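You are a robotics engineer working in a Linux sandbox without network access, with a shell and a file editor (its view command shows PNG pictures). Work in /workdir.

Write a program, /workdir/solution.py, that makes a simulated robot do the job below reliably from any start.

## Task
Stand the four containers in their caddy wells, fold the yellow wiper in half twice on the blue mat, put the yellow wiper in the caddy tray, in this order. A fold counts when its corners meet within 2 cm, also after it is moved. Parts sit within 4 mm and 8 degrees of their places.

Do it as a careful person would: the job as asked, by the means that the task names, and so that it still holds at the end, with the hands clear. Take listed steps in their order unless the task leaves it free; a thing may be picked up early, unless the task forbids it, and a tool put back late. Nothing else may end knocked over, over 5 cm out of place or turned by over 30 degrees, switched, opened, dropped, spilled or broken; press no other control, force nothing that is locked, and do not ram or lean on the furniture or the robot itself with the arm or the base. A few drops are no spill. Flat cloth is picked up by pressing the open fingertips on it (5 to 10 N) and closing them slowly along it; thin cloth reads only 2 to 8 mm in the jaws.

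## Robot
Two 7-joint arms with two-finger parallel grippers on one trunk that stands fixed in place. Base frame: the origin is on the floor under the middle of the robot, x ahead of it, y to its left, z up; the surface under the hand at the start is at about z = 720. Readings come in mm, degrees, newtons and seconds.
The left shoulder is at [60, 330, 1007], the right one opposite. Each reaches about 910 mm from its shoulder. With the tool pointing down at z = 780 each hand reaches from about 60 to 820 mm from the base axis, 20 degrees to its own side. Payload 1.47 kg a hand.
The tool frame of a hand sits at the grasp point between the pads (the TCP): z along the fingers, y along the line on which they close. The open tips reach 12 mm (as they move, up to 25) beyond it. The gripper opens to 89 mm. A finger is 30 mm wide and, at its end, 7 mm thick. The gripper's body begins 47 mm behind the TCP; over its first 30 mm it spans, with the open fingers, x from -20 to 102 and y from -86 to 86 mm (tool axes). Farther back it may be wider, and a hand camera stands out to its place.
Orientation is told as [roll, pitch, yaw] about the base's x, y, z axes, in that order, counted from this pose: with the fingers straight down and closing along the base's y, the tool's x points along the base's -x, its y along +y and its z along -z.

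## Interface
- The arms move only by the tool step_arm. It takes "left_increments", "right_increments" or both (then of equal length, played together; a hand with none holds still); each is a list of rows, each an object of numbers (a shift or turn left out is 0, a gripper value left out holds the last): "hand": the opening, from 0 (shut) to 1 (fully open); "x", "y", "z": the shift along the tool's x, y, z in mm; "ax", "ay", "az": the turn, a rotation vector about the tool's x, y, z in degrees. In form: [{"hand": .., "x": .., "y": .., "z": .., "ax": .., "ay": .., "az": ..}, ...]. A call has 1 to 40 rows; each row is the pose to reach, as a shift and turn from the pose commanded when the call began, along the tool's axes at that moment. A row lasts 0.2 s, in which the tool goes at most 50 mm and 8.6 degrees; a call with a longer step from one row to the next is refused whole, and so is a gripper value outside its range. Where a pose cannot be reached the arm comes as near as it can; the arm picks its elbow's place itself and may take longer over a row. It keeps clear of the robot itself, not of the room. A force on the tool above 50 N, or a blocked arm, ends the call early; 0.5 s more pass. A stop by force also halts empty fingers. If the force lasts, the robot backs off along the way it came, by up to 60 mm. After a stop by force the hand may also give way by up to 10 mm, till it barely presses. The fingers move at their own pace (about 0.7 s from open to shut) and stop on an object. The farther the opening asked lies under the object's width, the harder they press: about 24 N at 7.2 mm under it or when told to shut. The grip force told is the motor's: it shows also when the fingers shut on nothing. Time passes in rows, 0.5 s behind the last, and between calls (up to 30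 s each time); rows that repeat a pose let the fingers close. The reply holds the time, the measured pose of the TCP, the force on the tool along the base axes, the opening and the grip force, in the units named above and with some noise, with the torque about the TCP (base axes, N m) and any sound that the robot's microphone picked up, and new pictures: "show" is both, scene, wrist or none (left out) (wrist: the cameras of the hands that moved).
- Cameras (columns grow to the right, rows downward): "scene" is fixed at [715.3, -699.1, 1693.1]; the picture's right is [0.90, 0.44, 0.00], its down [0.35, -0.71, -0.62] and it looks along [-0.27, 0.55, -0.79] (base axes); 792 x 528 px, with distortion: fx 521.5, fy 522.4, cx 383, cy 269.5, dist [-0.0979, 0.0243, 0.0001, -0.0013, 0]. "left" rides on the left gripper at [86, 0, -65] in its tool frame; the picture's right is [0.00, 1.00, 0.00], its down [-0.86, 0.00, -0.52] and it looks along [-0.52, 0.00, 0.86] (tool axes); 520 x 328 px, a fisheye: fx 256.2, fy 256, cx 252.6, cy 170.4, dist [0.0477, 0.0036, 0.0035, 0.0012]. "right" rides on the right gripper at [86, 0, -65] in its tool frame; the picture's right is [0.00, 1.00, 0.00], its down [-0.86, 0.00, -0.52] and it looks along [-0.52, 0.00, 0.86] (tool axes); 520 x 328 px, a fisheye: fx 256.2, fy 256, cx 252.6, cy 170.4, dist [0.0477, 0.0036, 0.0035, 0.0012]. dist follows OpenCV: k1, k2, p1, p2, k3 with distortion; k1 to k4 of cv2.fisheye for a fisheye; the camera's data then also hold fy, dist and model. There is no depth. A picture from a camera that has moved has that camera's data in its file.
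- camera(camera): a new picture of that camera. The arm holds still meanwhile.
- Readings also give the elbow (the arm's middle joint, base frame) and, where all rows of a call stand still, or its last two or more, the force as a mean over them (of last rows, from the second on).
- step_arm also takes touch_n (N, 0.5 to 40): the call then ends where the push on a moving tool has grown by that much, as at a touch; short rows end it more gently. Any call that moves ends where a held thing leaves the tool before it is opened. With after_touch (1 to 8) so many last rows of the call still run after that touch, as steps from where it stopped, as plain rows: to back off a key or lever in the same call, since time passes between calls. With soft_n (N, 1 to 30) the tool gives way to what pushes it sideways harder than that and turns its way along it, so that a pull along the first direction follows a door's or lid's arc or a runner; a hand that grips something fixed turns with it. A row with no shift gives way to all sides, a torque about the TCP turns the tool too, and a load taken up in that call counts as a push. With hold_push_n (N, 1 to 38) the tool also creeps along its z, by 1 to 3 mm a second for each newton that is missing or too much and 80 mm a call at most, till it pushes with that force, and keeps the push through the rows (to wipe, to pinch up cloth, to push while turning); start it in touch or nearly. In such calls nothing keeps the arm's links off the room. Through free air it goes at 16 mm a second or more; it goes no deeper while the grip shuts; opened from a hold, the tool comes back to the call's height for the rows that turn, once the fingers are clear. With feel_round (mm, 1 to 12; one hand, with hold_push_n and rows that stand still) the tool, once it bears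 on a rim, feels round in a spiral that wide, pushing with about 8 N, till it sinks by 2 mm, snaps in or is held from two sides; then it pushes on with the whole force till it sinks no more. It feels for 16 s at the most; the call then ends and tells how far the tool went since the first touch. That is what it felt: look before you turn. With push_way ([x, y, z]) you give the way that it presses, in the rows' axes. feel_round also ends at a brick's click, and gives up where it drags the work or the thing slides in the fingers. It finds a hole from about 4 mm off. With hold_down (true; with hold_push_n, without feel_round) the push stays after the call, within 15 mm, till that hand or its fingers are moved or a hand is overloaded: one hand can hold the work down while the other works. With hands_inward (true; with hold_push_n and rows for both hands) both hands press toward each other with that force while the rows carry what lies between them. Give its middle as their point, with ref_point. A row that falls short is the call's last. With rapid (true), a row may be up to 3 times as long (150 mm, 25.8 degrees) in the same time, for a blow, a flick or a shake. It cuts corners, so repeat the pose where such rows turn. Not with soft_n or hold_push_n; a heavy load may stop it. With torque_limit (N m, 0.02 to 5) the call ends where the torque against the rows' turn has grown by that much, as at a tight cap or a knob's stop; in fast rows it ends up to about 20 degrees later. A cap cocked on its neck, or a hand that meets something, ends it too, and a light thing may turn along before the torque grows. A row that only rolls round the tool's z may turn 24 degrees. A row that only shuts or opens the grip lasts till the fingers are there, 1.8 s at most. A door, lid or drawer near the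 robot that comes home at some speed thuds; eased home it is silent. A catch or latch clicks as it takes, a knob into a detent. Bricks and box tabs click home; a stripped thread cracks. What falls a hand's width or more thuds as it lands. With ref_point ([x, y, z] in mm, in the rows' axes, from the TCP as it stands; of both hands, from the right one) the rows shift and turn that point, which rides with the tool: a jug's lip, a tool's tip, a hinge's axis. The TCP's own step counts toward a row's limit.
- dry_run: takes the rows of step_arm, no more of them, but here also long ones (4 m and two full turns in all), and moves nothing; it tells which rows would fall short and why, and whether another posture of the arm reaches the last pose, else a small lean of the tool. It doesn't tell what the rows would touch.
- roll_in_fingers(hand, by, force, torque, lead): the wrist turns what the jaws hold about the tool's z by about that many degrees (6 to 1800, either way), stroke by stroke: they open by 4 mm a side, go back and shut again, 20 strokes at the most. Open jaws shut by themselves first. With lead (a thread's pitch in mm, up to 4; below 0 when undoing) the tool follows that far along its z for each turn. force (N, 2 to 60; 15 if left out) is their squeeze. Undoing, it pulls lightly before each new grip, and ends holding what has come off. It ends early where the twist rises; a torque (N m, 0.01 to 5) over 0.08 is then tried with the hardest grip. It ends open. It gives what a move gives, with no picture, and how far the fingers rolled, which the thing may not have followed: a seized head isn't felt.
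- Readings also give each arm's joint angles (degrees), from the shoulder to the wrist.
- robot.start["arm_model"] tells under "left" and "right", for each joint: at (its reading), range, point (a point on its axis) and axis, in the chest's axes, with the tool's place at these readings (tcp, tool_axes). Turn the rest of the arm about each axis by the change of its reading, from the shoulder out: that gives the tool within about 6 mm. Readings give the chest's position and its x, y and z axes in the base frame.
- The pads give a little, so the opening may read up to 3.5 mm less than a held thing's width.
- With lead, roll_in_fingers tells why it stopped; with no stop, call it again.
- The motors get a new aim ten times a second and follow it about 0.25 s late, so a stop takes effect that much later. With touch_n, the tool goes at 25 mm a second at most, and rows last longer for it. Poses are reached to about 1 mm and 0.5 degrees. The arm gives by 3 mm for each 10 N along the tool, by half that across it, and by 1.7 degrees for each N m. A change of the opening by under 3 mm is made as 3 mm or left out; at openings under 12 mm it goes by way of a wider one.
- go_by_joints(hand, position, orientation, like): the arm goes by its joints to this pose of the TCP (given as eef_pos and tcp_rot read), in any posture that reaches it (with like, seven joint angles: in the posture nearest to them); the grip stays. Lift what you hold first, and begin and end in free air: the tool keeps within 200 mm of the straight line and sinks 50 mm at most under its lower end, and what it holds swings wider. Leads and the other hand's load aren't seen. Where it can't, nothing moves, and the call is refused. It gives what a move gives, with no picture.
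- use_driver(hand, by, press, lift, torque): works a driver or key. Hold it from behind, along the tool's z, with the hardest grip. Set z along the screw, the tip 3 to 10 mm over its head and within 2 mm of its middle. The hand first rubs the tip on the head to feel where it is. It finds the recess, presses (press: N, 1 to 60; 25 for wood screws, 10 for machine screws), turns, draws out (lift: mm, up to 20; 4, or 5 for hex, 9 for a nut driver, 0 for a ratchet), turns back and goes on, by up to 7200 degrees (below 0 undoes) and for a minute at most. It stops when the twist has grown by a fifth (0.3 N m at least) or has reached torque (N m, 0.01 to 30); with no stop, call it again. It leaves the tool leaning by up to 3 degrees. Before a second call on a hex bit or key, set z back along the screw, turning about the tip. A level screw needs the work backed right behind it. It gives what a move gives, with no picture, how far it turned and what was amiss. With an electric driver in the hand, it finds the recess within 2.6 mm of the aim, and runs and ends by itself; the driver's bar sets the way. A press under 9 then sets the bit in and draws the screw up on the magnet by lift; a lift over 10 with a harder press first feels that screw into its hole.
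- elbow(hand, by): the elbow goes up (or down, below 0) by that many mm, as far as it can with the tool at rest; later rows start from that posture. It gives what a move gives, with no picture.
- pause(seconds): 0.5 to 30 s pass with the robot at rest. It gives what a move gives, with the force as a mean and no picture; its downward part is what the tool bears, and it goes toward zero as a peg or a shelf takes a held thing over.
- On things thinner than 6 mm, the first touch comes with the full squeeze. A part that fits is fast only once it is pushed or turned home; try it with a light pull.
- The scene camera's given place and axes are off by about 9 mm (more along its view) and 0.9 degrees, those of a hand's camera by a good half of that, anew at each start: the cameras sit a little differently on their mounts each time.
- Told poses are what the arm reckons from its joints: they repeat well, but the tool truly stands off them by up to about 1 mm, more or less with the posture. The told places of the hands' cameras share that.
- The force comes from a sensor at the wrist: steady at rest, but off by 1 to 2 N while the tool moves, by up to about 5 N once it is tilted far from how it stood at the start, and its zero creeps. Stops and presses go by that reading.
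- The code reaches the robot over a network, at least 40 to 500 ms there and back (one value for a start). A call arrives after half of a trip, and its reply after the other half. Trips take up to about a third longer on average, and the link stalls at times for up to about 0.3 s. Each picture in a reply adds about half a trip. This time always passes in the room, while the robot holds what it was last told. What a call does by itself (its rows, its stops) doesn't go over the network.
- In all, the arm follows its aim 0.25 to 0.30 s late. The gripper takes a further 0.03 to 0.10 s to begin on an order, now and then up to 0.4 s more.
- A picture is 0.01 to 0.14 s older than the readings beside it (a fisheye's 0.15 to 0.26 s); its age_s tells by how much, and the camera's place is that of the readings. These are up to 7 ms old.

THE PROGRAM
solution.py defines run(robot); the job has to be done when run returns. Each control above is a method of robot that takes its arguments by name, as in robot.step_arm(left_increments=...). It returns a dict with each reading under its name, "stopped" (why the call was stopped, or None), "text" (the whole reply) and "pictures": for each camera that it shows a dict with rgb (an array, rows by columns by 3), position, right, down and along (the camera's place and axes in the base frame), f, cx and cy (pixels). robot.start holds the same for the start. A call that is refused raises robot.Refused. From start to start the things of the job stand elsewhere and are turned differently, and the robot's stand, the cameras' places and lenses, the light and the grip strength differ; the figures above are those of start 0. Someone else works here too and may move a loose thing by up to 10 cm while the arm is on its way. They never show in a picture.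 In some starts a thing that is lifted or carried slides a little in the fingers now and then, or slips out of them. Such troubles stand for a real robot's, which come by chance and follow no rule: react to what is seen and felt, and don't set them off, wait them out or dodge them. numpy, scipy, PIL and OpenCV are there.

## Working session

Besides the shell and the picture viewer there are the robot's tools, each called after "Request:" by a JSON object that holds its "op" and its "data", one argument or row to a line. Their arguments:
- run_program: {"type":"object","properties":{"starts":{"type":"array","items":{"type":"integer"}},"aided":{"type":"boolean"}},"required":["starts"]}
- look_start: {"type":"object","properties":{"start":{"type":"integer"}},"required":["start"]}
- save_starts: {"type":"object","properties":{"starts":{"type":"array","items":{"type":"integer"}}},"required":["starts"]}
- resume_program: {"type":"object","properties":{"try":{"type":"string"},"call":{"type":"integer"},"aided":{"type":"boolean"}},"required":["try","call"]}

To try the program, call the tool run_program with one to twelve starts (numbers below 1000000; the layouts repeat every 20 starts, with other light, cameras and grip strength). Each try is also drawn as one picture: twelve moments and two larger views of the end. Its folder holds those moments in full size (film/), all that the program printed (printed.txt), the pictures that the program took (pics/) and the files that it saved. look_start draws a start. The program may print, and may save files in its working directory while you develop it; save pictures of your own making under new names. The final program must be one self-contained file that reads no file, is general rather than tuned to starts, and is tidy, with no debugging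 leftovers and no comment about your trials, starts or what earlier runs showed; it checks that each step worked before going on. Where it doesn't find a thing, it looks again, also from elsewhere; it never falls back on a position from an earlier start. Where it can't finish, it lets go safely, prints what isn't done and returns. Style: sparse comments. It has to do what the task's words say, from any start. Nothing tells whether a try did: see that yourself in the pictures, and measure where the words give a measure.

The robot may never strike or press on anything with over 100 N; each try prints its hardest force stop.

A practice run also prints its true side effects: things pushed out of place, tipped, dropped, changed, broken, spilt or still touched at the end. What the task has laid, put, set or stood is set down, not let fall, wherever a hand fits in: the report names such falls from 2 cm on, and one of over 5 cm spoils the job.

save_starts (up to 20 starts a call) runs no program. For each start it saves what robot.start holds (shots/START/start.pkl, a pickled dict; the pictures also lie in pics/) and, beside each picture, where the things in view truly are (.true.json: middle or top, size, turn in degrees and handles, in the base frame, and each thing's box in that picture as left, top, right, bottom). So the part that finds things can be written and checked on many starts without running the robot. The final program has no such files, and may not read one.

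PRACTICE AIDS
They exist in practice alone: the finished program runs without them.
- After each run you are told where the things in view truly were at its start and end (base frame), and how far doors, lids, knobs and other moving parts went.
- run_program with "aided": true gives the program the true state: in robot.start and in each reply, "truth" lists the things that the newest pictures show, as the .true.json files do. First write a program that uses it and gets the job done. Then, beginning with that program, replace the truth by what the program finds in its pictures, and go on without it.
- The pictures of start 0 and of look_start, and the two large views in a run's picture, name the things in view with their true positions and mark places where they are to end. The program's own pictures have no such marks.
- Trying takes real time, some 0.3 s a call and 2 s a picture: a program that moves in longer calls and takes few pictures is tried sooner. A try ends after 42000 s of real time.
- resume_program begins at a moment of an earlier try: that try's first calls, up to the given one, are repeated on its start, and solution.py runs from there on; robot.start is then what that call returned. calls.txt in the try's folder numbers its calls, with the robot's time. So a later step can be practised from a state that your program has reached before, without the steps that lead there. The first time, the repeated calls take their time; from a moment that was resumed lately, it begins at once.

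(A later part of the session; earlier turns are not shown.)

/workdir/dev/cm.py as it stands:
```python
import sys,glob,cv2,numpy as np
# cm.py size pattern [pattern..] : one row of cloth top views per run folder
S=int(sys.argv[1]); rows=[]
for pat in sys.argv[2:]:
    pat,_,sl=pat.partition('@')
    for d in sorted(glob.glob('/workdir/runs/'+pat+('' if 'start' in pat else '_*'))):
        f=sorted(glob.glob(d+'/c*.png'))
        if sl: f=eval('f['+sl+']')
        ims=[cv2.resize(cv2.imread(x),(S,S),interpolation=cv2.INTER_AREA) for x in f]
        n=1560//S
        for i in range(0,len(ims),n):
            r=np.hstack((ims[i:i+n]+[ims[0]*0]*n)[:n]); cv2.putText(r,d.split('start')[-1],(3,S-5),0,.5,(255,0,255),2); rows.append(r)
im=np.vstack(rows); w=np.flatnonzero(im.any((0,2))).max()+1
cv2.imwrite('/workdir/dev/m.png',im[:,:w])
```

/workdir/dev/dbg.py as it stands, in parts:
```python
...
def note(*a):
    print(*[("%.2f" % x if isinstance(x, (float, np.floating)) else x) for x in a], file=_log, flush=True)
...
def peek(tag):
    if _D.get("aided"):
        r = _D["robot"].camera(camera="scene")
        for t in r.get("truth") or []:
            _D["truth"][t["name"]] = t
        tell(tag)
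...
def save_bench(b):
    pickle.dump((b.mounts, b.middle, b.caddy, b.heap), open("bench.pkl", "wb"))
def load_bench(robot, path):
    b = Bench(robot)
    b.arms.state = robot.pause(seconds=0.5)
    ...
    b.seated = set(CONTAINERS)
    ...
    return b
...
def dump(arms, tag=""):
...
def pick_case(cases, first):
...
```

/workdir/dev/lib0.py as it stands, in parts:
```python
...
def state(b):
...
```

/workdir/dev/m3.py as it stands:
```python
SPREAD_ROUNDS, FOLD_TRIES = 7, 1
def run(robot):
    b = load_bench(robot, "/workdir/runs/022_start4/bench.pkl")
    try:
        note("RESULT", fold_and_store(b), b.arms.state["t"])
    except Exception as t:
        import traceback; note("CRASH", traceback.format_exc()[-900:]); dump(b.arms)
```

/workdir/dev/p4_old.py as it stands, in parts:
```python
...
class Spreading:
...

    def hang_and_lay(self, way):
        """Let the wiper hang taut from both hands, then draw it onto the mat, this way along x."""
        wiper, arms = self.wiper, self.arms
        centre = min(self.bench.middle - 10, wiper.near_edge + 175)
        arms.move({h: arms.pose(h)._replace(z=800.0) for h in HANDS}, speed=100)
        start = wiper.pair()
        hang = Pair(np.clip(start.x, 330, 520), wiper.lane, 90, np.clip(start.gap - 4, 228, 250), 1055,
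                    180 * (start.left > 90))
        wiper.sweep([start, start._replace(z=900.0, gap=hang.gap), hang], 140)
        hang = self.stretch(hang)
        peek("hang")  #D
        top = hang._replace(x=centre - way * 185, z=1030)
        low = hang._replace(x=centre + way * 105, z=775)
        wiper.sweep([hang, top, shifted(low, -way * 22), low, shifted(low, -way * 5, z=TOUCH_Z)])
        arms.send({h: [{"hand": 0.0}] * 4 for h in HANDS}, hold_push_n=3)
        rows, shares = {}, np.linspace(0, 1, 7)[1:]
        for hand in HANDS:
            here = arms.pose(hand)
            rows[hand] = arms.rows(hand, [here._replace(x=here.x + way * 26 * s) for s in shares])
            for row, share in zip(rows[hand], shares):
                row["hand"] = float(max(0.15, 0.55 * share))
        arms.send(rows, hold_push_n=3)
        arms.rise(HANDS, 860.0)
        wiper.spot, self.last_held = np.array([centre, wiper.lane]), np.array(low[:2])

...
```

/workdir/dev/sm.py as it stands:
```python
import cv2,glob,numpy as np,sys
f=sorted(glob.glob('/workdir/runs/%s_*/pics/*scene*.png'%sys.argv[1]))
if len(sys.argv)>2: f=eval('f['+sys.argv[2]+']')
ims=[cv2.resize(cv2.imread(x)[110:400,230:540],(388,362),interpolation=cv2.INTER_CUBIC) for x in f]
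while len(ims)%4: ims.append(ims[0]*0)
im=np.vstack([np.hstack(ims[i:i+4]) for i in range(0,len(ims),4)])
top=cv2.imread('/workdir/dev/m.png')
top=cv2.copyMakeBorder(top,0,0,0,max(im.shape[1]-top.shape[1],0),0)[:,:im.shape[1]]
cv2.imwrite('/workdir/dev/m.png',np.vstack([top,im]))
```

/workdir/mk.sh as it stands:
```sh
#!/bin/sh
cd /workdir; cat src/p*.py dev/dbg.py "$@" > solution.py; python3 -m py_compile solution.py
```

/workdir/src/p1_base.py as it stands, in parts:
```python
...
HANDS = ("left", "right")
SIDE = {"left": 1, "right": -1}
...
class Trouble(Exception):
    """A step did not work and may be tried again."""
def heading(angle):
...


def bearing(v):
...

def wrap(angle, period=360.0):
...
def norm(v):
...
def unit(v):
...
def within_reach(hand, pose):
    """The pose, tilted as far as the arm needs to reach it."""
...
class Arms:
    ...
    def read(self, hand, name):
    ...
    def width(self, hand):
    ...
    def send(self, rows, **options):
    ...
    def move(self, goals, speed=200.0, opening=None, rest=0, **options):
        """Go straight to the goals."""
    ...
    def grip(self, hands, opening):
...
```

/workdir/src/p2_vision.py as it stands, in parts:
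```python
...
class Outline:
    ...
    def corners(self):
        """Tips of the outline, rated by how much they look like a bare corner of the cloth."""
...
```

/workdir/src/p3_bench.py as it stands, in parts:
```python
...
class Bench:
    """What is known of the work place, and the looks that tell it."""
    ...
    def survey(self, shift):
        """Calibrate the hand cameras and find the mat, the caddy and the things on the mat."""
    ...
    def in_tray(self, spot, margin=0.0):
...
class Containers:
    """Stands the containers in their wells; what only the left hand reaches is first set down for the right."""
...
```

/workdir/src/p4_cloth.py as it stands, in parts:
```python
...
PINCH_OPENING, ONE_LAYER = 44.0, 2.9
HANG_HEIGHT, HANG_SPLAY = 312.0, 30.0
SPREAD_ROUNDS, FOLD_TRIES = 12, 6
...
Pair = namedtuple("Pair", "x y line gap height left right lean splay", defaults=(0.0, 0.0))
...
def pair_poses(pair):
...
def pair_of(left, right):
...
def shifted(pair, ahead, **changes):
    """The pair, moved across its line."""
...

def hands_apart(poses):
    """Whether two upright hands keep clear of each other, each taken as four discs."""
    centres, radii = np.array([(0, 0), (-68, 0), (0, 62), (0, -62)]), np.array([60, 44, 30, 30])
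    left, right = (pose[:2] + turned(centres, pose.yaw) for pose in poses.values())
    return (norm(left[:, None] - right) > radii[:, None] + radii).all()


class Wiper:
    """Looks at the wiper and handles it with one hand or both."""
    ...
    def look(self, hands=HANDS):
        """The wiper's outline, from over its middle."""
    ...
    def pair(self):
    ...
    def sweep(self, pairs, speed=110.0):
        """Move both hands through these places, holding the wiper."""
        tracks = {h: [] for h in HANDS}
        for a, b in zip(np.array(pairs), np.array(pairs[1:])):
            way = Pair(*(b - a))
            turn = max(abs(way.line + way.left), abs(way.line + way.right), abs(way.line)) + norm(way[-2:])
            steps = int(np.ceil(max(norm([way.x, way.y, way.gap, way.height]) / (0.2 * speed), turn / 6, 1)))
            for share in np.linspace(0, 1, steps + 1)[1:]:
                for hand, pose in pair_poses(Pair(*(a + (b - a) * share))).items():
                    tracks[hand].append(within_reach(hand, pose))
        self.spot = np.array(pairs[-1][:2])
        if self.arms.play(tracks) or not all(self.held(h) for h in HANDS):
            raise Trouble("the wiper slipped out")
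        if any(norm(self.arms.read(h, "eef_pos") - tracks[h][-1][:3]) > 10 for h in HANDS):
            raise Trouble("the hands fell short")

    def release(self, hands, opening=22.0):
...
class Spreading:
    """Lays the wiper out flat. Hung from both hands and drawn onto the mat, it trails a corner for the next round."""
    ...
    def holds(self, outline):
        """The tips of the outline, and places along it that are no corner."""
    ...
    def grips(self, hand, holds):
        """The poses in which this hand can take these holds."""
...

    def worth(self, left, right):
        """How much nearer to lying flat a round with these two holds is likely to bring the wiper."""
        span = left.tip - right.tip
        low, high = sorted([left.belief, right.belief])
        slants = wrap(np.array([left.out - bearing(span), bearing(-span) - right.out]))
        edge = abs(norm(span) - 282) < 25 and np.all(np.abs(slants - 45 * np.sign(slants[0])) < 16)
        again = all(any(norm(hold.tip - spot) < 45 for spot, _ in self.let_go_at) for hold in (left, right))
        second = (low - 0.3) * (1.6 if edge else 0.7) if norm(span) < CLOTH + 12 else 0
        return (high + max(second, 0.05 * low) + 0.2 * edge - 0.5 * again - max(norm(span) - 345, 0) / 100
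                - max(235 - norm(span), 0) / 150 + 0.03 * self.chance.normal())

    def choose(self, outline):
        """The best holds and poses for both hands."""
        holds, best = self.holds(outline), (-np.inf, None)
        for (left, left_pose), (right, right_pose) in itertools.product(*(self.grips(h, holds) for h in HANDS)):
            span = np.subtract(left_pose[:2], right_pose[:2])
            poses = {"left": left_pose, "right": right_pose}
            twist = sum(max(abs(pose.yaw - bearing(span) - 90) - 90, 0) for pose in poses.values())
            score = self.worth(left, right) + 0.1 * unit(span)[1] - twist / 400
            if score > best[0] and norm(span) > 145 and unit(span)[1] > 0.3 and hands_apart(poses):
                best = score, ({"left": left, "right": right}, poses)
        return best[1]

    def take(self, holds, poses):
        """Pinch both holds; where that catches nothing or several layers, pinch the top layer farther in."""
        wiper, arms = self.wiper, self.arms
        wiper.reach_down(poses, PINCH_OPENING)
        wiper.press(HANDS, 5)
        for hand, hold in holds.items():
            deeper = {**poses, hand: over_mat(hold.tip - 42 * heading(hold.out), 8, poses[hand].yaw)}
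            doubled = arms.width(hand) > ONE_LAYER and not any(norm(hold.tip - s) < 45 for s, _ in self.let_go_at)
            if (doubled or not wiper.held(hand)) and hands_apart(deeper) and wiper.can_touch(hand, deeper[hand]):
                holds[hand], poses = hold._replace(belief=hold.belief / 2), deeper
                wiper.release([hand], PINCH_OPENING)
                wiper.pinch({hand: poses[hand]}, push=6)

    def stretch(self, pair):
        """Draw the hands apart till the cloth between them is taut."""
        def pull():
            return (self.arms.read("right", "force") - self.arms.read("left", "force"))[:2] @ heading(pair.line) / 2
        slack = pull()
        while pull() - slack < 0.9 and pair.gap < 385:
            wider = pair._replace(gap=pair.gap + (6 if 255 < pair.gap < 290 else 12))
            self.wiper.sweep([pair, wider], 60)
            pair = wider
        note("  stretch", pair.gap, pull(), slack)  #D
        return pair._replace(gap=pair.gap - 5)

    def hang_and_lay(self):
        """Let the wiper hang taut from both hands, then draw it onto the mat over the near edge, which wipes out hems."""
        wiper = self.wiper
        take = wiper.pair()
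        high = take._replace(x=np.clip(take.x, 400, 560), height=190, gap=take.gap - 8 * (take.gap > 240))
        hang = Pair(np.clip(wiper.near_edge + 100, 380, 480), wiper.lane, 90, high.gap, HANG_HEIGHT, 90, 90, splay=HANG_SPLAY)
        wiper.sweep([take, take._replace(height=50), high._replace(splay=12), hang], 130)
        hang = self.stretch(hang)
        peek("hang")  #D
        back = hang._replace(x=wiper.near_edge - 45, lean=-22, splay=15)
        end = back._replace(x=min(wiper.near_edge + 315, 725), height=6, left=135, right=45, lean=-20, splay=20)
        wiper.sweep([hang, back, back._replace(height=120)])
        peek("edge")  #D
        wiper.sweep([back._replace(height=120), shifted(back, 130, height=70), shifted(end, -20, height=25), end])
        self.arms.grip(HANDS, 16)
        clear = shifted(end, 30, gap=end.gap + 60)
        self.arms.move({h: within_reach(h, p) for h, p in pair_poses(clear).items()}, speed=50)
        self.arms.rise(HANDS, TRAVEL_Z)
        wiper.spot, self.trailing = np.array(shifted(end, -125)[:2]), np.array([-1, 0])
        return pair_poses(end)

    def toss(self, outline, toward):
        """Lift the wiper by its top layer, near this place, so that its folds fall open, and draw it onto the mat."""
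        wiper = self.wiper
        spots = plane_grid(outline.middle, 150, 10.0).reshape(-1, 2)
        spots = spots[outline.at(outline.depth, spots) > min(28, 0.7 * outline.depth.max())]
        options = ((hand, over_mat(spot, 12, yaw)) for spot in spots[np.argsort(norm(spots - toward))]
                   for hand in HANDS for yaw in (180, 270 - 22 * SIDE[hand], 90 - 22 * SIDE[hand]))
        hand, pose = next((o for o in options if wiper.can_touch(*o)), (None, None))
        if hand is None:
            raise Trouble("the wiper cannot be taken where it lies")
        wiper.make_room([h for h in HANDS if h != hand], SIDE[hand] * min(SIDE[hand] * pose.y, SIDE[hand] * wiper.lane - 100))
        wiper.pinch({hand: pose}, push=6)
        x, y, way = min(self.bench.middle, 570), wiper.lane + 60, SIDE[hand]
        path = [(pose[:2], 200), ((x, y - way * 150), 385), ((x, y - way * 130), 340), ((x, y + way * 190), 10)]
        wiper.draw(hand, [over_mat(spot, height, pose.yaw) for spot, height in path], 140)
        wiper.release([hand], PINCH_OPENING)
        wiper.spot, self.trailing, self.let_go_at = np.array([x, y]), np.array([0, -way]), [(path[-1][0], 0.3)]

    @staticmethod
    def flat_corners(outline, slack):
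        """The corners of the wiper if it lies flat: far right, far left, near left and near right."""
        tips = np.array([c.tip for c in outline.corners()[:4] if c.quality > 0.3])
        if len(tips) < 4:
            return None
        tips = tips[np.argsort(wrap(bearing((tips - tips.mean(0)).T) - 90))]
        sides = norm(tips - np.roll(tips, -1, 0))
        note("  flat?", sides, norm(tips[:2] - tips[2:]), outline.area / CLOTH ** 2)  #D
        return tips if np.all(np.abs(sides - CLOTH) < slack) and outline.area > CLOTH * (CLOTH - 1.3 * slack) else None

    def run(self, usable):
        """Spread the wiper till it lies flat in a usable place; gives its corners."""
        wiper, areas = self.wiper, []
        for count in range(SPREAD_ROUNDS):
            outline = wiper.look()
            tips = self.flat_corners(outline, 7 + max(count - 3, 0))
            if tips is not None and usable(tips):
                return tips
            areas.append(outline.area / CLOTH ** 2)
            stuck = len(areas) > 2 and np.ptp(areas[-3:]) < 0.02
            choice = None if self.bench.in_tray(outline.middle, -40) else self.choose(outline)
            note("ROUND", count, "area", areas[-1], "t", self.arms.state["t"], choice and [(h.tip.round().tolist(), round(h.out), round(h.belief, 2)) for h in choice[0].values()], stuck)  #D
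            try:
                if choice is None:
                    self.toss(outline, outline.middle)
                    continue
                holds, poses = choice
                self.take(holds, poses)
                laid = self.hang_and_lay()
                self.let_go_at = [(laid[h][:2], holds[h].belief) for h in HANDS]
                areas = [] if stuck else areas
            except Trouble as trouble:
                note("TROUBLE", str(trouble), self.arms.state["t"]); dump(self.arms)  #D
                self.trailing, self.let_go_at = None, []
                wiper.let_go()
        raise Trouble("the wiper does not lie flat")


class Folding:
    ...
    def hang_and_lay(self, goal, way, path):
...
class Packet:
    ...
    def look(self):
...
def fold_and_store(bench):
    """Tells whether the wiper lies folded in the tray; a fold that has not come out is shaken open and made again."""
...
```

View /workdir/dev/m.png

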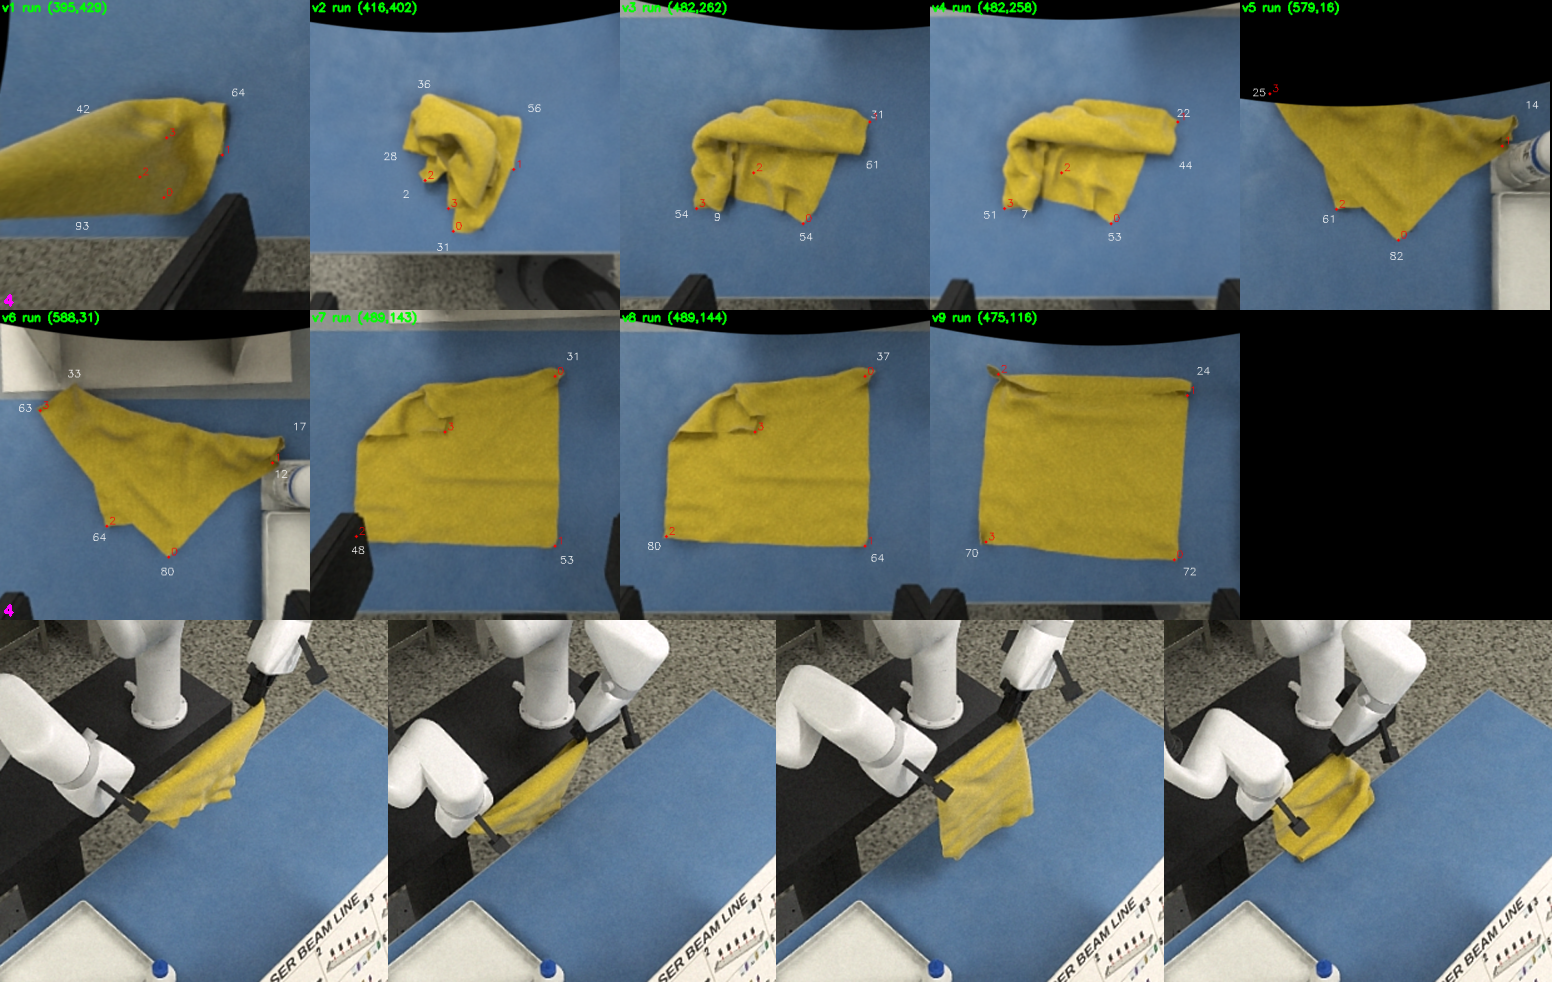

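```bash
cd /workdir && tail -22 runs/099_start4/calls.txt | cut -c1-150; grep -n camera runs/099_start4/calls.txt | tail -15 | cut -c1-80
```

```text
232 460.2 s step_arm
233 461.9 s step_arm
234 462.8 s step_arm
235 465.3 s step_arm
236 466.4 s step_arm
237 471.1 s step_arm
238 471.3 s camera
239 473.7 s step_arm
240 475.1 s step_arm
241 476.4 s step_arm
242 480.4 s step_arm
243 482.7 s step_arm
244 484.6 s step_arm
245 485.7 s step_arm
246 486.7 s step_arm
247 486.9 s camera
248 493.9 s step_arm
249 495.3 s step_arm
250 496.8 s step_arm
251 498.0 s step_arm
252 498.9 s step_arm
253 501.8 s step_arm
127:127 224.6 s camera
134:134 235.8 s camera
137:137 240.8 s camera
147:147 260.1 s camera
154:154 277.6 s camera
163:163 299.4 s camera
169:169 313.8 s camera
186:186 348.3 s camera
192:192 363.5 s camera
201:201 382.1 s camera
207:207 398.7 s camera
215:215 419.9 s camera
230:230 451.6 s camera
238:238 471.3 s camera
247:247 486.9 s camera
```

```bash
cd /workdir && python3 - <<'E'
p='src/p4_cloth.py'; s=open(p).read()
a=s.index('    def hang_and_lay(self):'); b=s.index('    def toss(self')
s=s[:a]+'''    def hang_and_lay(self, way):
        """Let the wiper hang taut, then draw it onto the mat, this way along x. The near edge wipes out hems."""
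        wiper = self.wiper
        take = wiper.pair()
        high = take._replace(x=np.clip(take.x, 400, 560), height=190, gap=take.gap - 8 * (take.gap > 240), splay=12)
        hang = Pair(np.clip(wiper.near_edge + 100, 380, 480), wiper.lane, 90, high.gap, HANG_HEIGHT, 90, 90, splay=HANG_SPLAY)
        wiper.sweep([take, take._replace(height=50), high, hang], 130)
        hang = self.stretch(hang)
        peek("hang")  #D
        end = hang._replace(height=END_HEIGHT, left=90 + 45 * way, right=90 - 45 * way, splay=0.3 * max(236 - hang.gap, 0))
        if way > 0:
            back = hang._replace(x=wiper.near_edge - 45, lean=-22, splay=15)
            end = end._replace(x=min(wiper.near_edge + 315, 725))
            path = [back, back._replace(height=120), shifted(back, 130, height=70)]
        else:
            end = end._replace(x=max(wiper.near_edge + 28, 285))
            path = [hang._replace(x=end.x + 335, height=296), hang._replace(x=end.x + 295, height=272)]
        wiper.sweep([hang, *path, shifted(end, -22 * way, height=24), end])
        self.lay_off(end, way)
        wiper.spot, self.trailing = np.array(shifted(end, -way * 125)[:2]), np.array([-way, 0])
        return pair_poses(end)

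'''+s[b:]
s=s.replace("laid = self.hang_and_lay()","laid = self.hang_and_lay(self.way(outline, holds))")
s=s.replace('''    def take(self, holds''','''    @staticmethod
    def way(outline, holds):
        """Two clean corners of the near edge are laid toward the robot again, so that the upper face stays up."""
        left, right = holds.values()
        near = ((left.tip + right.tip) / 2 - outline.middle) @ heading(bearing(left.tip - right.tip) + 90) > 40
        return -1 if near and min(left.belief, right.belief) > 0.55 and 255 < norm(left.tip - right.tip) < 305 else 1

    def take(self, holds''')
s=s.replace("HANG_HEIGHT, HANG_SPLAY = 312.0, 30.0","HANG_HEIGHT, HANG_SPLAY, END_HEIGHT = 312.0, 30.0, 20.0")
open(p,'w').write(s)
E
cat > dev/m4.py <<'E'
SPREAD_ROUNDS = 1
def lay_off(self, end, way, case="C"):
    arms, wiper = self.arms, self.wiper
    def to(pair, **k): arms.move({h: within_reach(h, p) for h, p in pair_poses(pair).items()}, **k)
    out = lambda d, **k: shifted(end, way * d * .707, gap=end.gap + 2 * d * .707, **k)
    peek("before")
    if case == "A":
        to(out(8, height=2.5), speed=50); arms.grip(HANDS, 16); to(out(45, height=2.5), speed=40)
    if case == "B":
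        arms.grip(HANDS, 12); to(out(35, height=12), speed=40)
    if case == "D":
        to(out(8, height=3), speed=50)
        rows = {h: [arms.rows(h, [pair_poses(out(8 + w / 2, height=3))[h]], w)[0] for w in (0, 0, 0, 0, 13, 20, 27, 34, 41, 48)] for h in HANDS}
        arms.send(rows, hold_push_n=3)
    if case == "E":
        to(out(8, height=3), speed=50)
        rows = {h: [arms.rows(h, [pair_poses(out(8, height=3)._replace(gap=end.gap + 11 + 2 * d))[h]], w)[0] for w, d in ((0, 0), (0, 0), (0, 0), (0, 0), (14, 6), (20, 12), (20, 18), (20, 24), (20, 30), (20, 36), (20, 42))] for h in HANDS}
        arms.send(rows, hold_push_n=2)
    if case == "F":
        to(out(6, height=14), speed=50, opening=34)
    wiper.release(HANDS, max(34, arms.width("left")))
Spreading.lay_off = lay_off
def run(robot):
    b = load_bench(robot, "/workdir/runs/022_start4/bench.pkl")
    w = Wiper(b); w.spot = np.array([510., 100.])
    case = pick_case("CABDEF", 101)
    try:
        if case == "C":
            Spreading(w).run(lambda tips: note("FLAT"))
        else:
            Spreading(w).lay_off(w.pair(), -1, case); w.spot = np.array([430., 100.]); raise Trouble()
    except Trouble:
        Spreading.flat_corners(w.look(), 7)
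    except Exception as t:
        import traceback; note("CRASH", traceback.format_exc()[-900:]); dump(b.arms)
E
./mk.sh dev/m4.py
```

```text
(no output)
```

Request:
{"op": "resume_program", "data": {
  "try": "099_start4",
  "call": 238,
  "aided": true
}}

```text
start 4: the program ran to its end; ended at 505 s after 17 calls; force stops 0; side effects: none; picture: runs/101_start4/film.png
truly, at the start (base frame, mm): rinse bottle middle [343.0, 574.0, 790.0], turned -36.0 degrees; swab canister middle [376.0, 434.0, 773.0], turned 156.0 degrees; duster can middle [426.0, 246.0, 782.0], turned -12.0 degrees; lens fluid vial middle [636.0, 189.0, 764.0], turned 6.0 degrees; yellow wiper middle [407.0, 59.0, 734.0], its own corners [[439.0, 111.0, 721.0], [511.0, 81.0, 739.0], [327.0, -43.0, 721.0], [357.0, 141.0, 721.0]], 33% lying open; blue mat top [480.0, 70.0, 720.0], turned -90.0 degrees; caddy tray top [420.0, -240.0, 724.0], turned -90.0 degrees; wipe-down caddy middle [456.0, -240.0, 737.0], turned -90.0 degrees; laser line leaflet middle [791.0, 50.0, 853.0], turned 90.0 degrees
truly, at the end (base frame, mm): rinse bottle middle [561.0, -158.0, 794.0], turned -37.0 degrees; swab canister middle [560.0, -335.0, 777.0], turned 156.0 degrees; duster can middle [561.0, -276.0, 786.0], turned -11.0 degrees; lens fluid vial middle [560.0, -220.0, 768.0], turned 7.0 degrees; yellow wiper middle [426.0, 101.0, 722.0], its own corners [[287.0, -52.0, 726.0], [577.0, -40.0, 725.0], [556.0, 251.0, 722.0], [276.0, 223.0, 735.0]], 96% lying open; blue mat top [480.0, 70.0, 720.0], turned -90.0 degrees; caddy tray top [420.0, -240.0, 724.0], turned -90.0 degrees
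```

```bash
cd /workdir && cat runs/101_start4/log.txt | sed 's/np.float64//g' | cut -c1-260 && python3 dev/cm.py 388 101; python3 dev/sm.py 101 :4; tail -8 runs/101_start4/calls.txt
```

```text
case C
  T v1 run [[412,-44,727],[632,-69,723],[643,216,726],[443,248,726]] d [221,285,203,294,348,369] 0.79
ROUND 0 area 0.78 t 472.40 [([443.0, 248.0], 128, (0.9)), ([413.0, -42.0], -143, (0.81))] False
  press {'left': (2.3, 745.8), 'right': (2.3, 746.2)}
  stretch 266.98 12.00 10.85
  T hang [[363,-34,1035],[403,-73,782],[384,212,768],[396,237,1039]] d [259,286,272,273,364,403] 0.10
  T before [[296,-51,741],[577,-41,725],[556,251,722],[317,226,746]] d [282,293,241,278,399,373] 0.89
  T v2 run [[287,-52,726],[577,-40,725],[556,251,722],[276,223,735]] d [290,292,282,275,405,400] 0.96
  flat? [294.3 277.9 287.8 288.5] [410.7 401.3] 0.94
248 489.4 s camera
249 497.1 s step_arm
250 497.2 s camera
251 498.7 s step_arm
252 500.2 s step_arm
253 502.3 s step_arm
254 504.9 s step_arm
255 505.1 s camera
```

View /workdir/dev/m.png

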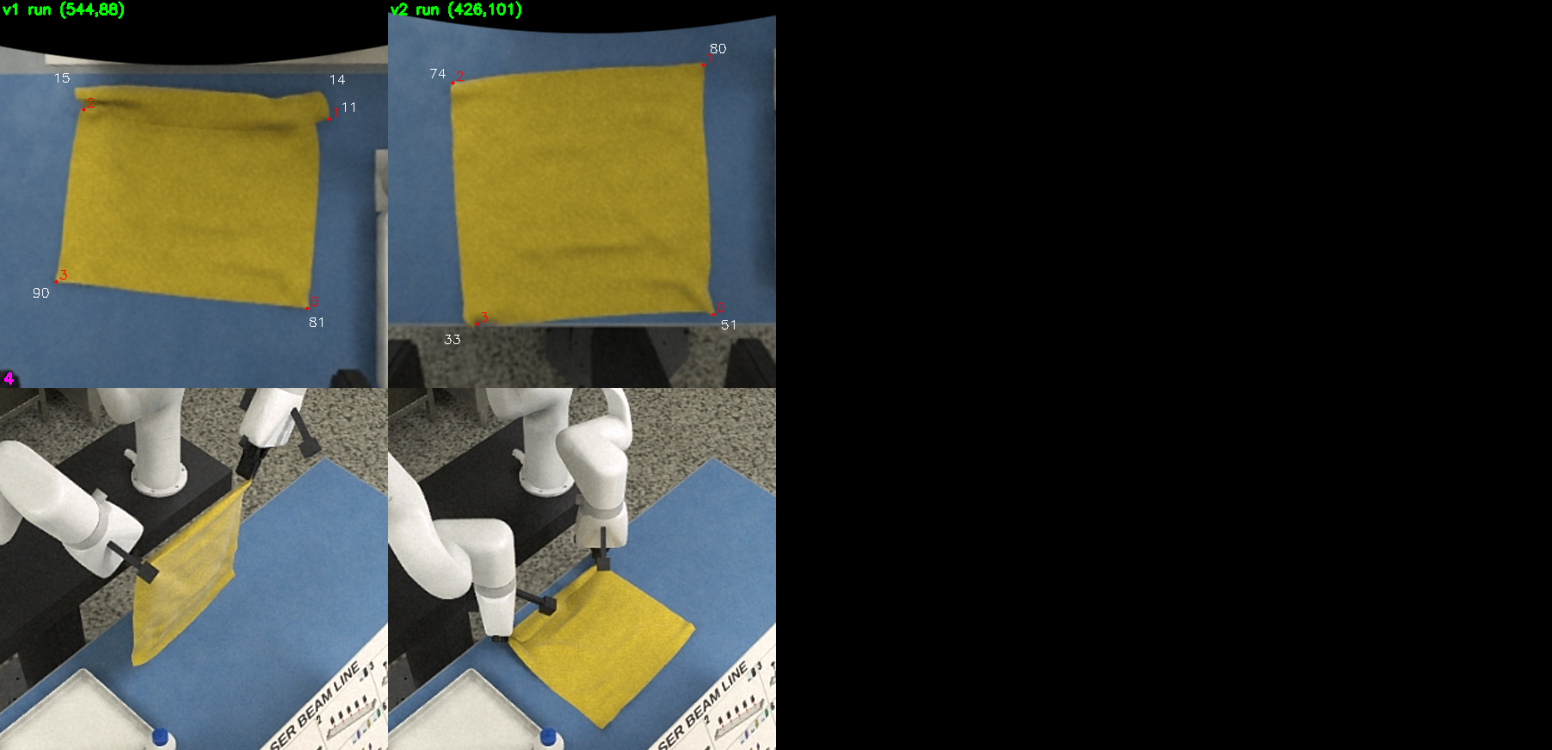

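Request:
{"op": "resume_program", "data": {
  "try": "101_start4",
  "call": 250,
  "aided": true
}}

```text
start 4: the program ran to its end; ended at 514 s after 11 calls; force stops 0; side effects: none; picture: runs/102_start4/film.png
truly, at the start (base frame, mm): rinse bottle middle [343.0, 574.0, 790.0], turned -36.0 degrees; swab canister middle [376.0, 434.0, 773.0], turned 156.0 degrees; duster can middle [426.0, 246.0, 782.0], turned -12.0 degrees; lens fluid vial middle [636.0, 189.0, 764.0], turned 6.0 degrees; yellow wiper middle [407.0, 59.0, 734.0], its own corners [[439.0, 111.0, 721.0], [511.0, 81.0, 739.0], [327.0, -43.0, 721.0], [357.0, 141.0, 721.0]], 33% lying open; blue mat top [480.0, 70.0, 720.0], turned -90.0 degrees; caddy tray top [420.0, -240.0, 724.0], turned -90.0 degrees; wipe-down caddy middle [456.0, -240.0, 737.0], turned -90.0 degrees; laser line leaflet middle [791.0, 50.0, 853.0], turned 90.0 degrees
truly, at the end (base frame, mm): rinse bottle middle [561.0, -158.0, 794.0], turned -37.0 degrees; swab canister middle [560.0, -335.0, 777.0], turned 156.0 degrees; duster can middle [561.0, -276.0, 786.0], turned -11.0 degrees; lens fluid vial middle [560.0, -220.0, 768.0], turned 7.0 degrees; yellow wiper middle [397.0, 140.0, 721.0], its own corners [[257.0, -12.0, 725.0], [550.0, 0.0, 725.0], [525.0, 288.0, 723.0], [253.0, 266.0, 706.0]], 96% lying open; blue mat top [480.0, 70.0, 720.0], turned -90.0 degrees; caddy tray top [420.0, -240.0, 724.0], turned -90.0 degrees
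```

Request:
{"op": "resume_program", "data": {
  "try": "101_start4",
  "call": 250,
  "aided": true
}}

```text
start 4: the program ran to its end; ended at 510 s after 9 calls; force stops 0; side effects: none; picture: runs/103_start4/film.png
truly, at the start (base frame, mm): rinse bottle middle [343.0, 574.0, 790.0], turned -36.0 degrees; swab canister middle [376.0, 434.0, 773.0], turned 156.0 degrees; duster can middle [426.0, 246.0, 782.0], turned -12.0 degrees; lens fluid vial middle [636.0, 189.0, 764.0], turned 6.0 degrees; yellow wiper middle [407.0, 59.0, 734.0], its own corners [[439.0, 111.0, 721.0], [511.0, 81.0, 739.0], [327.0, -43.0, 721.0], [357.0, 141.0, 721.0]], 33% lying open; blue mat top [480.0, 70.0, 720.0], turned -90.0 degrees; caddy tray top [420.0, -240.0, 724.0], turned -90.0 degrees; wipe-down caddy middle [456.0, -240.0, 737.0], turned -90.0 degrees; laser line leaflet middle [791.0, 50.0, 853.0], turned 90.0 degrees
truly, at the end (base frame, mm): rinse bottle middle [561.0, -158.0, 794.0], turned -37.0 degrees; swab canister middle [560.0, -335.0, 777.0], turned 156.0 degrees; duster can middle [561.0, -276.0, 786.0], turned -11.0 degrees; lens fluid vial middle [560.0, -220.0, 768.0], turned 7.0 degrees; yellow wiper middle [425.0, 108.0, 722.0], its own corners [[277.0, -39.0, 724.0], [571.0, -40.0, 725.0], [562.0, 249.0, 722.0], [282.0, 245.0, 734.0]], 97% lying open; blue mat top [480.0, 70.0, 720.0], turned -90.0 degrees; caddy tray top [420.0, -240.0, 724.0], turned -90.0 degrees
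```

Request:
{"op": "resume_program", "data": {
  "try": "101_start4",
  "call": 250,
  "aided": true
}}

```text
start 4: the program ran to its end; ended at 510 s after 9 calls; force stops 0; side effects: none; picture: runs/104_start4/film.png
truly, at the start (base frame, mm): rinse bottle middle [343.0, 574.0, 790.0], turned -36.0 degrees; swab canister middle [376.0, 434.0, 773.0], turned 156.0 degrees; duster can middle [426.0, 246.0, 782.0], turned -12.0 degrees; lens fluid vial middle [636.0, 189.0, 764.0], turned 6.0 degrees; yellow wiper middle [407.0, 59.0, 734.0], its own corners [[439.0, 111.0, 721.0], [511.0, 81.0, 739.0], [327.0, -43.0, 721.0], [357.0, 141.0, 721.0]], 33% lying open; blue mat top [480.0, 70.0, 720.0], turned -90.0 degrees; caddy tray top [420.0, -240.0, 724.0], turned -90.0 degrees; wipe-down caddy middle [456.0, -240.0, 737.0], turned -90.0 degrees; laser line leaflet middle [791.0, 50.0, 853.0], turned 90.0 degrees
truly, at the end (base frame, mm): rinse bottle middle [561.0, -158.0, 794.0], turned -37.0 degrees; swab canister middle [560.0, -335.0, 777.0], turned 156.0 degrees; duster can middle [561.0, -276.0, 786.0], turned -11.0 degrees; lens fluid vial middle [560.0, -220.0, 768.0], turned 7.0 degrees; yellow wiper middle [413.0, 91.0, 722.0], its own corners [[272.0, -63.0, 727.0], [566.0, -49.0, 725.0], [544.0, 241.0, 722.0], [271.0, 216.0, 732.0]], 97% lying open; blue mat top [480.0, 70.0, 720.0], turned -90.0 degrees; caddy tray top [420.0, -240.0, 724.0], turned -90.0 degrees
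```

Request:
{"op": "resume_program", "data": {
  "try": "101_start4",
  "call": 250,
  "aided": true
}}

```text
start 4: the program ran to its end; ended at 511 s after 9 calls; force stops 0; side effects: none; picture: runs/105_start4/film.png
truly, at the start (base frame, mm): rinse bottle middle [343.0, 574.0, 790.0], turned -36.0 degrees; swab canister middle [376.0, 434.0, 773.0], turned 156.0 degrees; duster can middle [426.0, 246.0, 782.0], turned -12.0 degrees; lens fluid vial middle [636.0, 189.0, 764.0], turned 6.0 degrees; yellow wiper middle [407.0, 59.0, 734.0], its own corners [[439.0, 111.0, 721.0], [511.0, 81.0, 739.0], [327.0, -43.0, 721.0], [357.0, 141.0, 721.0]], 33% lying open; blue mat top [480.0, 70.0, 720.0], turned -90.0 degrees; caddy tray top [420.0, -240.0, 724.0], turned -90.0 degrees; wipe-down caddy middle [456.0, -240.0, 737.0], turned -90.0 degrees; laser line leaflet middle [791.0, 50.0, 853.0], turned 90.0 degrees
truly, at the end (base frame, mm): rinse bottle middle [561.0, -158.0, 794.0], turned -37.0 degrees; swab canister middle [560.0, -335.0, 777.0], turned 156.0 degrees; duster can middle [561.0, -276.0, 786.0], turned -11.0 degrees; lens fluid vial middle [560.0, -220.0, 768.0], turned 7.0 degrees; yellow wiper middle [410.0, 71.0, 722.0], its own corners [[289.0, -95.0, 728.0], [578.0, -50.0, 725.0], [524.0, 234.0, 722.0], [252.0, 174.0, 712.0]], 96% lying open; blue mat top [480.0, 70.0, 720.0], turned -90.0 degrees; caddy tray top [420.0, -240.0, 724.0], turned -90.0 degrees
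```

```bash
cd /workdir; cat runs/10[2-5]_start4/log.txt | grep -v before | cut -c1-200 && python3 dev/cm.py 388 102 103 104 105; python3 - <<'E'
import cv2,glob,numpy as np
cv2.imwrite('/workdir/dev/m.png',np.hstack([cv2.imread(f)[30:420,30:420] for f in sorted(glob.glob('/workdir/runs/10[2-5]_*/c001.png'))]))
E
```

```text
case A
  T v1 run [[257,-12,725],[550,0,725],[525,288,723],[253,266,706]] d [293,289,273,279,402,399] 0.96
case B
  T v1 run [[277,-39,724],[571,-40,725],[562,249,722],[282,245,734]] d [294,289,280,284,405,406] 0.97
  flat? [291.5 275.5 294.7 292.5] [414.5 401.4] 0.95
case D
  T v1 run [[272,-63,727],[566,-49,725],[544,241,722],[271,216,732]] d [294,291,274,279,408,397] 0.97
  flat? [291.8 277.  290.7 295.1] [407.8 408.4] 0.96
case E
  T v1 run [[289,-95,728],[578,-50,725],[524,234,722],[252,174,712]] d [292,289,279,272,404,396] 0.96
  flat? [289.5 270.2 285.6 291.1] [398.8 404.5] 0.94
```

View /workdir/dev/m.png

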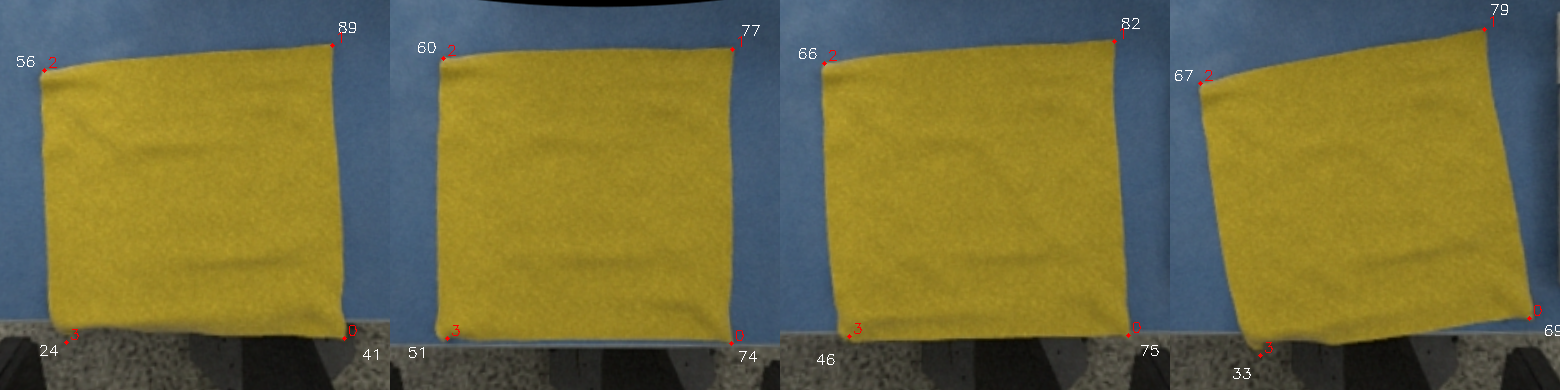

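```bash
cd /workdir && python3 - <<'E'
p='src/p4_cloth.py'; s=open(p).read()
a=s.index('    def choose(self, outline):'); b=s.index('    def take(self, holds')
s=s[:a]+'''    @staticmethod
    def hanging(take, way):
        """The pair turned to lay the wiper this way along x, and by how much the wrists' stops leave it twisted."""
        yaws, twist = {}, 0
        for hand in HANDS:
            yaw = 90 + getattr(take, hand)
            yaw += wrap(90 - yaw, 180) - SIDE[hand] * way * 45
            yaws[hand] = np.clip(yaw, 62 - 22 * SIDE[hand], 298 - 22 * SIDE[hand]) - 90
            twist += abs(yaws[hand] + 90 - yaw)
        return take._replace(line=90, **yaws), twist

    def choose(self, outline):
        """The best holds and poses for both hands, and the way to lay the wiper: back only by two near corners."""
        holds, best = self.holds(outline), (-np.inf, None)
        for (left, left_pose), (right, right_pose) in itertools.product(*(self.grips(h, holds) for h in HANDS)):
            span = np.subtract(left_pose[:2], right_pose[:2])
            score = self.worth(left, right) + 0.1 * unit(span)[1]
            poses = {"left": left_pose, "right": right_pose}
            if score > best[0] and norm(span) > 145 and unit(span)[1] > 0.3 and hands_apart(poses):
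                take = pair_of(left_pose, right_pose)
                near = (take[:2] - outline.middle) @ heading(take.line - 90) < 0
                way = -1 if near and self.is_edge(left, right) and min(left.belief, right.belief) > 0.55 else 1
                score -= self.hanging(take, way)[1] / 400
                if score > best[0]:
                    best = score, ({"left": left, "right": right}, poses, way)
        return best[1]

'''+s[b:]
s=s.replace('''    def worth(self, left, right):''','''    @staticmethod
    def is_edge(left, right):
        """Whether these holds look like the two ends of one edge."""
        span = left.tip - right.tip
        slants = wrap(np.array([left.out - bearing(span), bearing(-span) - right.out]))
        return abs(norm(span) - 282) < 25 and np.all(np.abs(slants - 45 * np.sign(slants[0])) < 16)

    def worth(self, left, right):''')
s=s.replace('''        slants = wrap(np.array([left.out - bearing(span), bearing(-span) - right.out]))
        edge = abs(norm(span) - 282) < 25 and np.all(np.abs(slants - 45 * np.sign(slants[0])) < 16)
''','''        edge = self.is_edge(left, right)
''')
a=s.index('    def hang_and_lay(self, way):'); b=s.index('    def toss(self')
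s=s[:a]+'''    def hang_and_lay(self, way):
        """Let the wiper hang taut, then draw it onto the mat, this way along x. The near edge wipes out hems."""
        wiper = self.wiper
        take = wiper.pair()
        high = take._replace(x=np.clip(take.x, 400, 560), height=190, gap=take.gap - 15, splay=splay_for(take.gap - 15))
        hang = self.hanging(high, way)[0]._replace(x=min(high.x, 500), y=wiper.lane, height=HANG_HEIGHT)
        wiper.sweep([take, take._replace(height=50, splay=high.splay), high, hang], 130)
        hang = self.stretch(hang)
        peek("hang")  #D
        taut = hang._replace(y=hang.y + max(hang.gap - 270, 0) / 2, splay=splay_for(hang.gap))
        if way > 0:
            back = taut._replace(x=wiper.near_edge - 45, lean=-22, splay=max(taut.splay, 10))
            end = taut._replace(x=min(wiper.near_edge + 310, 705), height=20)
            path = [back, back._replace(height=120), shifted(back, 130, height=70)]
        else:
            end = taut._replace(x=max(wiper.near_edge + 38, 295), height=20)
            path = [shifted(end, 330, height=296), shifted(end, 290, height=272), shifted(end, 17, height=24)]
        wiper.sweep([hang, *path, end])
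        self.arms.grip(HANDS, 11 + max(self.arms.width(h) for h in HANDS))
        clear = pair_poses(shifted(end, 24 * way, gap=end.gap + 48, height=12))
        self.arms.move({h: within_reach(h, pose) for h, pose in clear.items()}, speed=40)
        wiper.release(HANDS, 34)
        wiper.spot, self.trailing = np.array(shifted(end, -way * 125)[:2]), np.array([-way, 0])
        return pair_poses(end)

'''+s[b:]
s=s.replace('''                holds, poses = choice
''','''                holds, poses, way = choice
''').replace("laid = self.hang_and_lay(self.way(outline, holds))","laid = self.hang_and_lay(way)").replace("choice[0].values()], stuck)","choice[0].values()], choice and choice[2], stuck)")
s=s.replace("HANG_HEIGHT, HANG_SPLAY, END_HEIGHT = 312.0, 30.0, 20.0","HANG_HEIGHT = 312.0")
s=s.replace('''def hands_apart(poses):''','''def splay_for(gap):
    return 0.3 * max(236 - gap, 0)


def hands_apart(poses):''')
s=s.replace("return pair._replace(gap=pair.gap - 5)","return pair._replace(gap=pair.gap - 7)")
s=s.replace("tracks[h][-1][:3]) > 10 for h","tracks[h][-1][:3]) > 14 for h")
s=s.replace('''            stuck = len(areas) > 2 and np.ptp(areas[-3:]) < 0.02
            choice = None if self.bench.in_tray(outline.middle, -40) else self.choose(outline)
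''','''            stuck = len(areas) > 2 and np.ptp(areas[-3:]) < 0.03 and areas[-1] < 0.85
            choice = None if stuck or self.bench.in_tray(outline.middle, -40) else self.choose(outline)
''').replace('''                areas = [] if stuck else areas
''','').replace('''                if choice is None:
                    self.toss(''','''                if choice is None:
                    areas = []
                    self.toss(''')
s=s.replace("tips = self.flat_corners(outline, 7 + max(count - 3, 0))","tips = self.flat_corners(outline, 11 + 1.5 * max(count - 3, 0))")
open(p,'w').write(s)
E
cat > dev/m2.py <<'E'
SPREAD_ROUNDS, FOLD_TRIES = 7, 1
def run(robot):
    bench = Bench(robot)
    try:
        bench.survey(0)
        Containers(bench).run()
        save_bench(bench)
        robot.pause(seconds=0.5)
        note("CLOTH", len(bench.seated), bench.arms.state["t"], bench.middle, bench.caddy)
        note("RESULT", fold_and_store(bench), bench.arms.state["t"])
    except Exception as t:
        import traceback; note("CRASH", traceback.format_exc()[-900:]); dump(bench.arms)
E
./mk.sh dev/m3.py
```

```text
(no output)
```

Request:
{"op": "resume_program", "data": {
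  "try": "022_start4",
  "call": 134,
  "aided": true
}}

```text
start 4: the program ran to its end; ended at 549 s after 133 calls; force stops 0; side effects: none; picture: runs/106_start4/film.png
truly, at the start (base frame, mm): rinse bottle middle [343.0, 574.0, 790.0], turned -36.0 degrees; swab canister middle [376.0, 434.0, 773.0], turned 156.0 degrees; duster can middle [426.0, 246.0, 782.0], turned -12.0 degrees; lens fluid vial middle [636.0, 189.0, 764.0], turned 6.0 degrees; yellow wiper middle [407.0, 59.0, 734.0], its own corners [[439.0, 111.0, 721.0], [511.0, 81.0, 739.0], [327.0, -43.0, 721.0], [357.0, 141.0, 721.0]], 33% lying open; blue mat top [480.0, 70.0, 720.0], turned -90.0 degrees; caddy tray top [420.0, -240.0, 724.0], turned -90.0 degrees; wipe-down caddy middle [456.0, -240.0, 737.0], turned -90.0 degrees; laser line leaflet middle [791.0, 50.0, 853.0], turned 90.0 degrees
truly, at the end (base frame, mm): rinse bottle middle [561.0, -158.0, 794.0], turned -37.0 degrees; swab canister middle [560.0, -335.0, 777.0], turned 156.0 degrees; duster can middle [561.0, -276.0, 786.0], turned -11.0 degrees; lens fluid vial middle [560.0, -220.0, 768.0], turned 7.0 degrees; yellow wiper middle [436.0, 97.0, 723.0], its own corners [[291.0, 239.0, 722.0], [296.0, -47.0, 721.0], [576.0, -48.0, 721.0], [579.0, 245.0, 727.0]], 93% lying open; blue mat top [480.0, 70.0, 720.0], turned -90.0 degrees; caddy tray top [420.0, -240.0, 724.0], turned -90.0 degrees; wipe-down caddy middle [456.0, -240.0, 737.0], turned -90.0 degrees
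```

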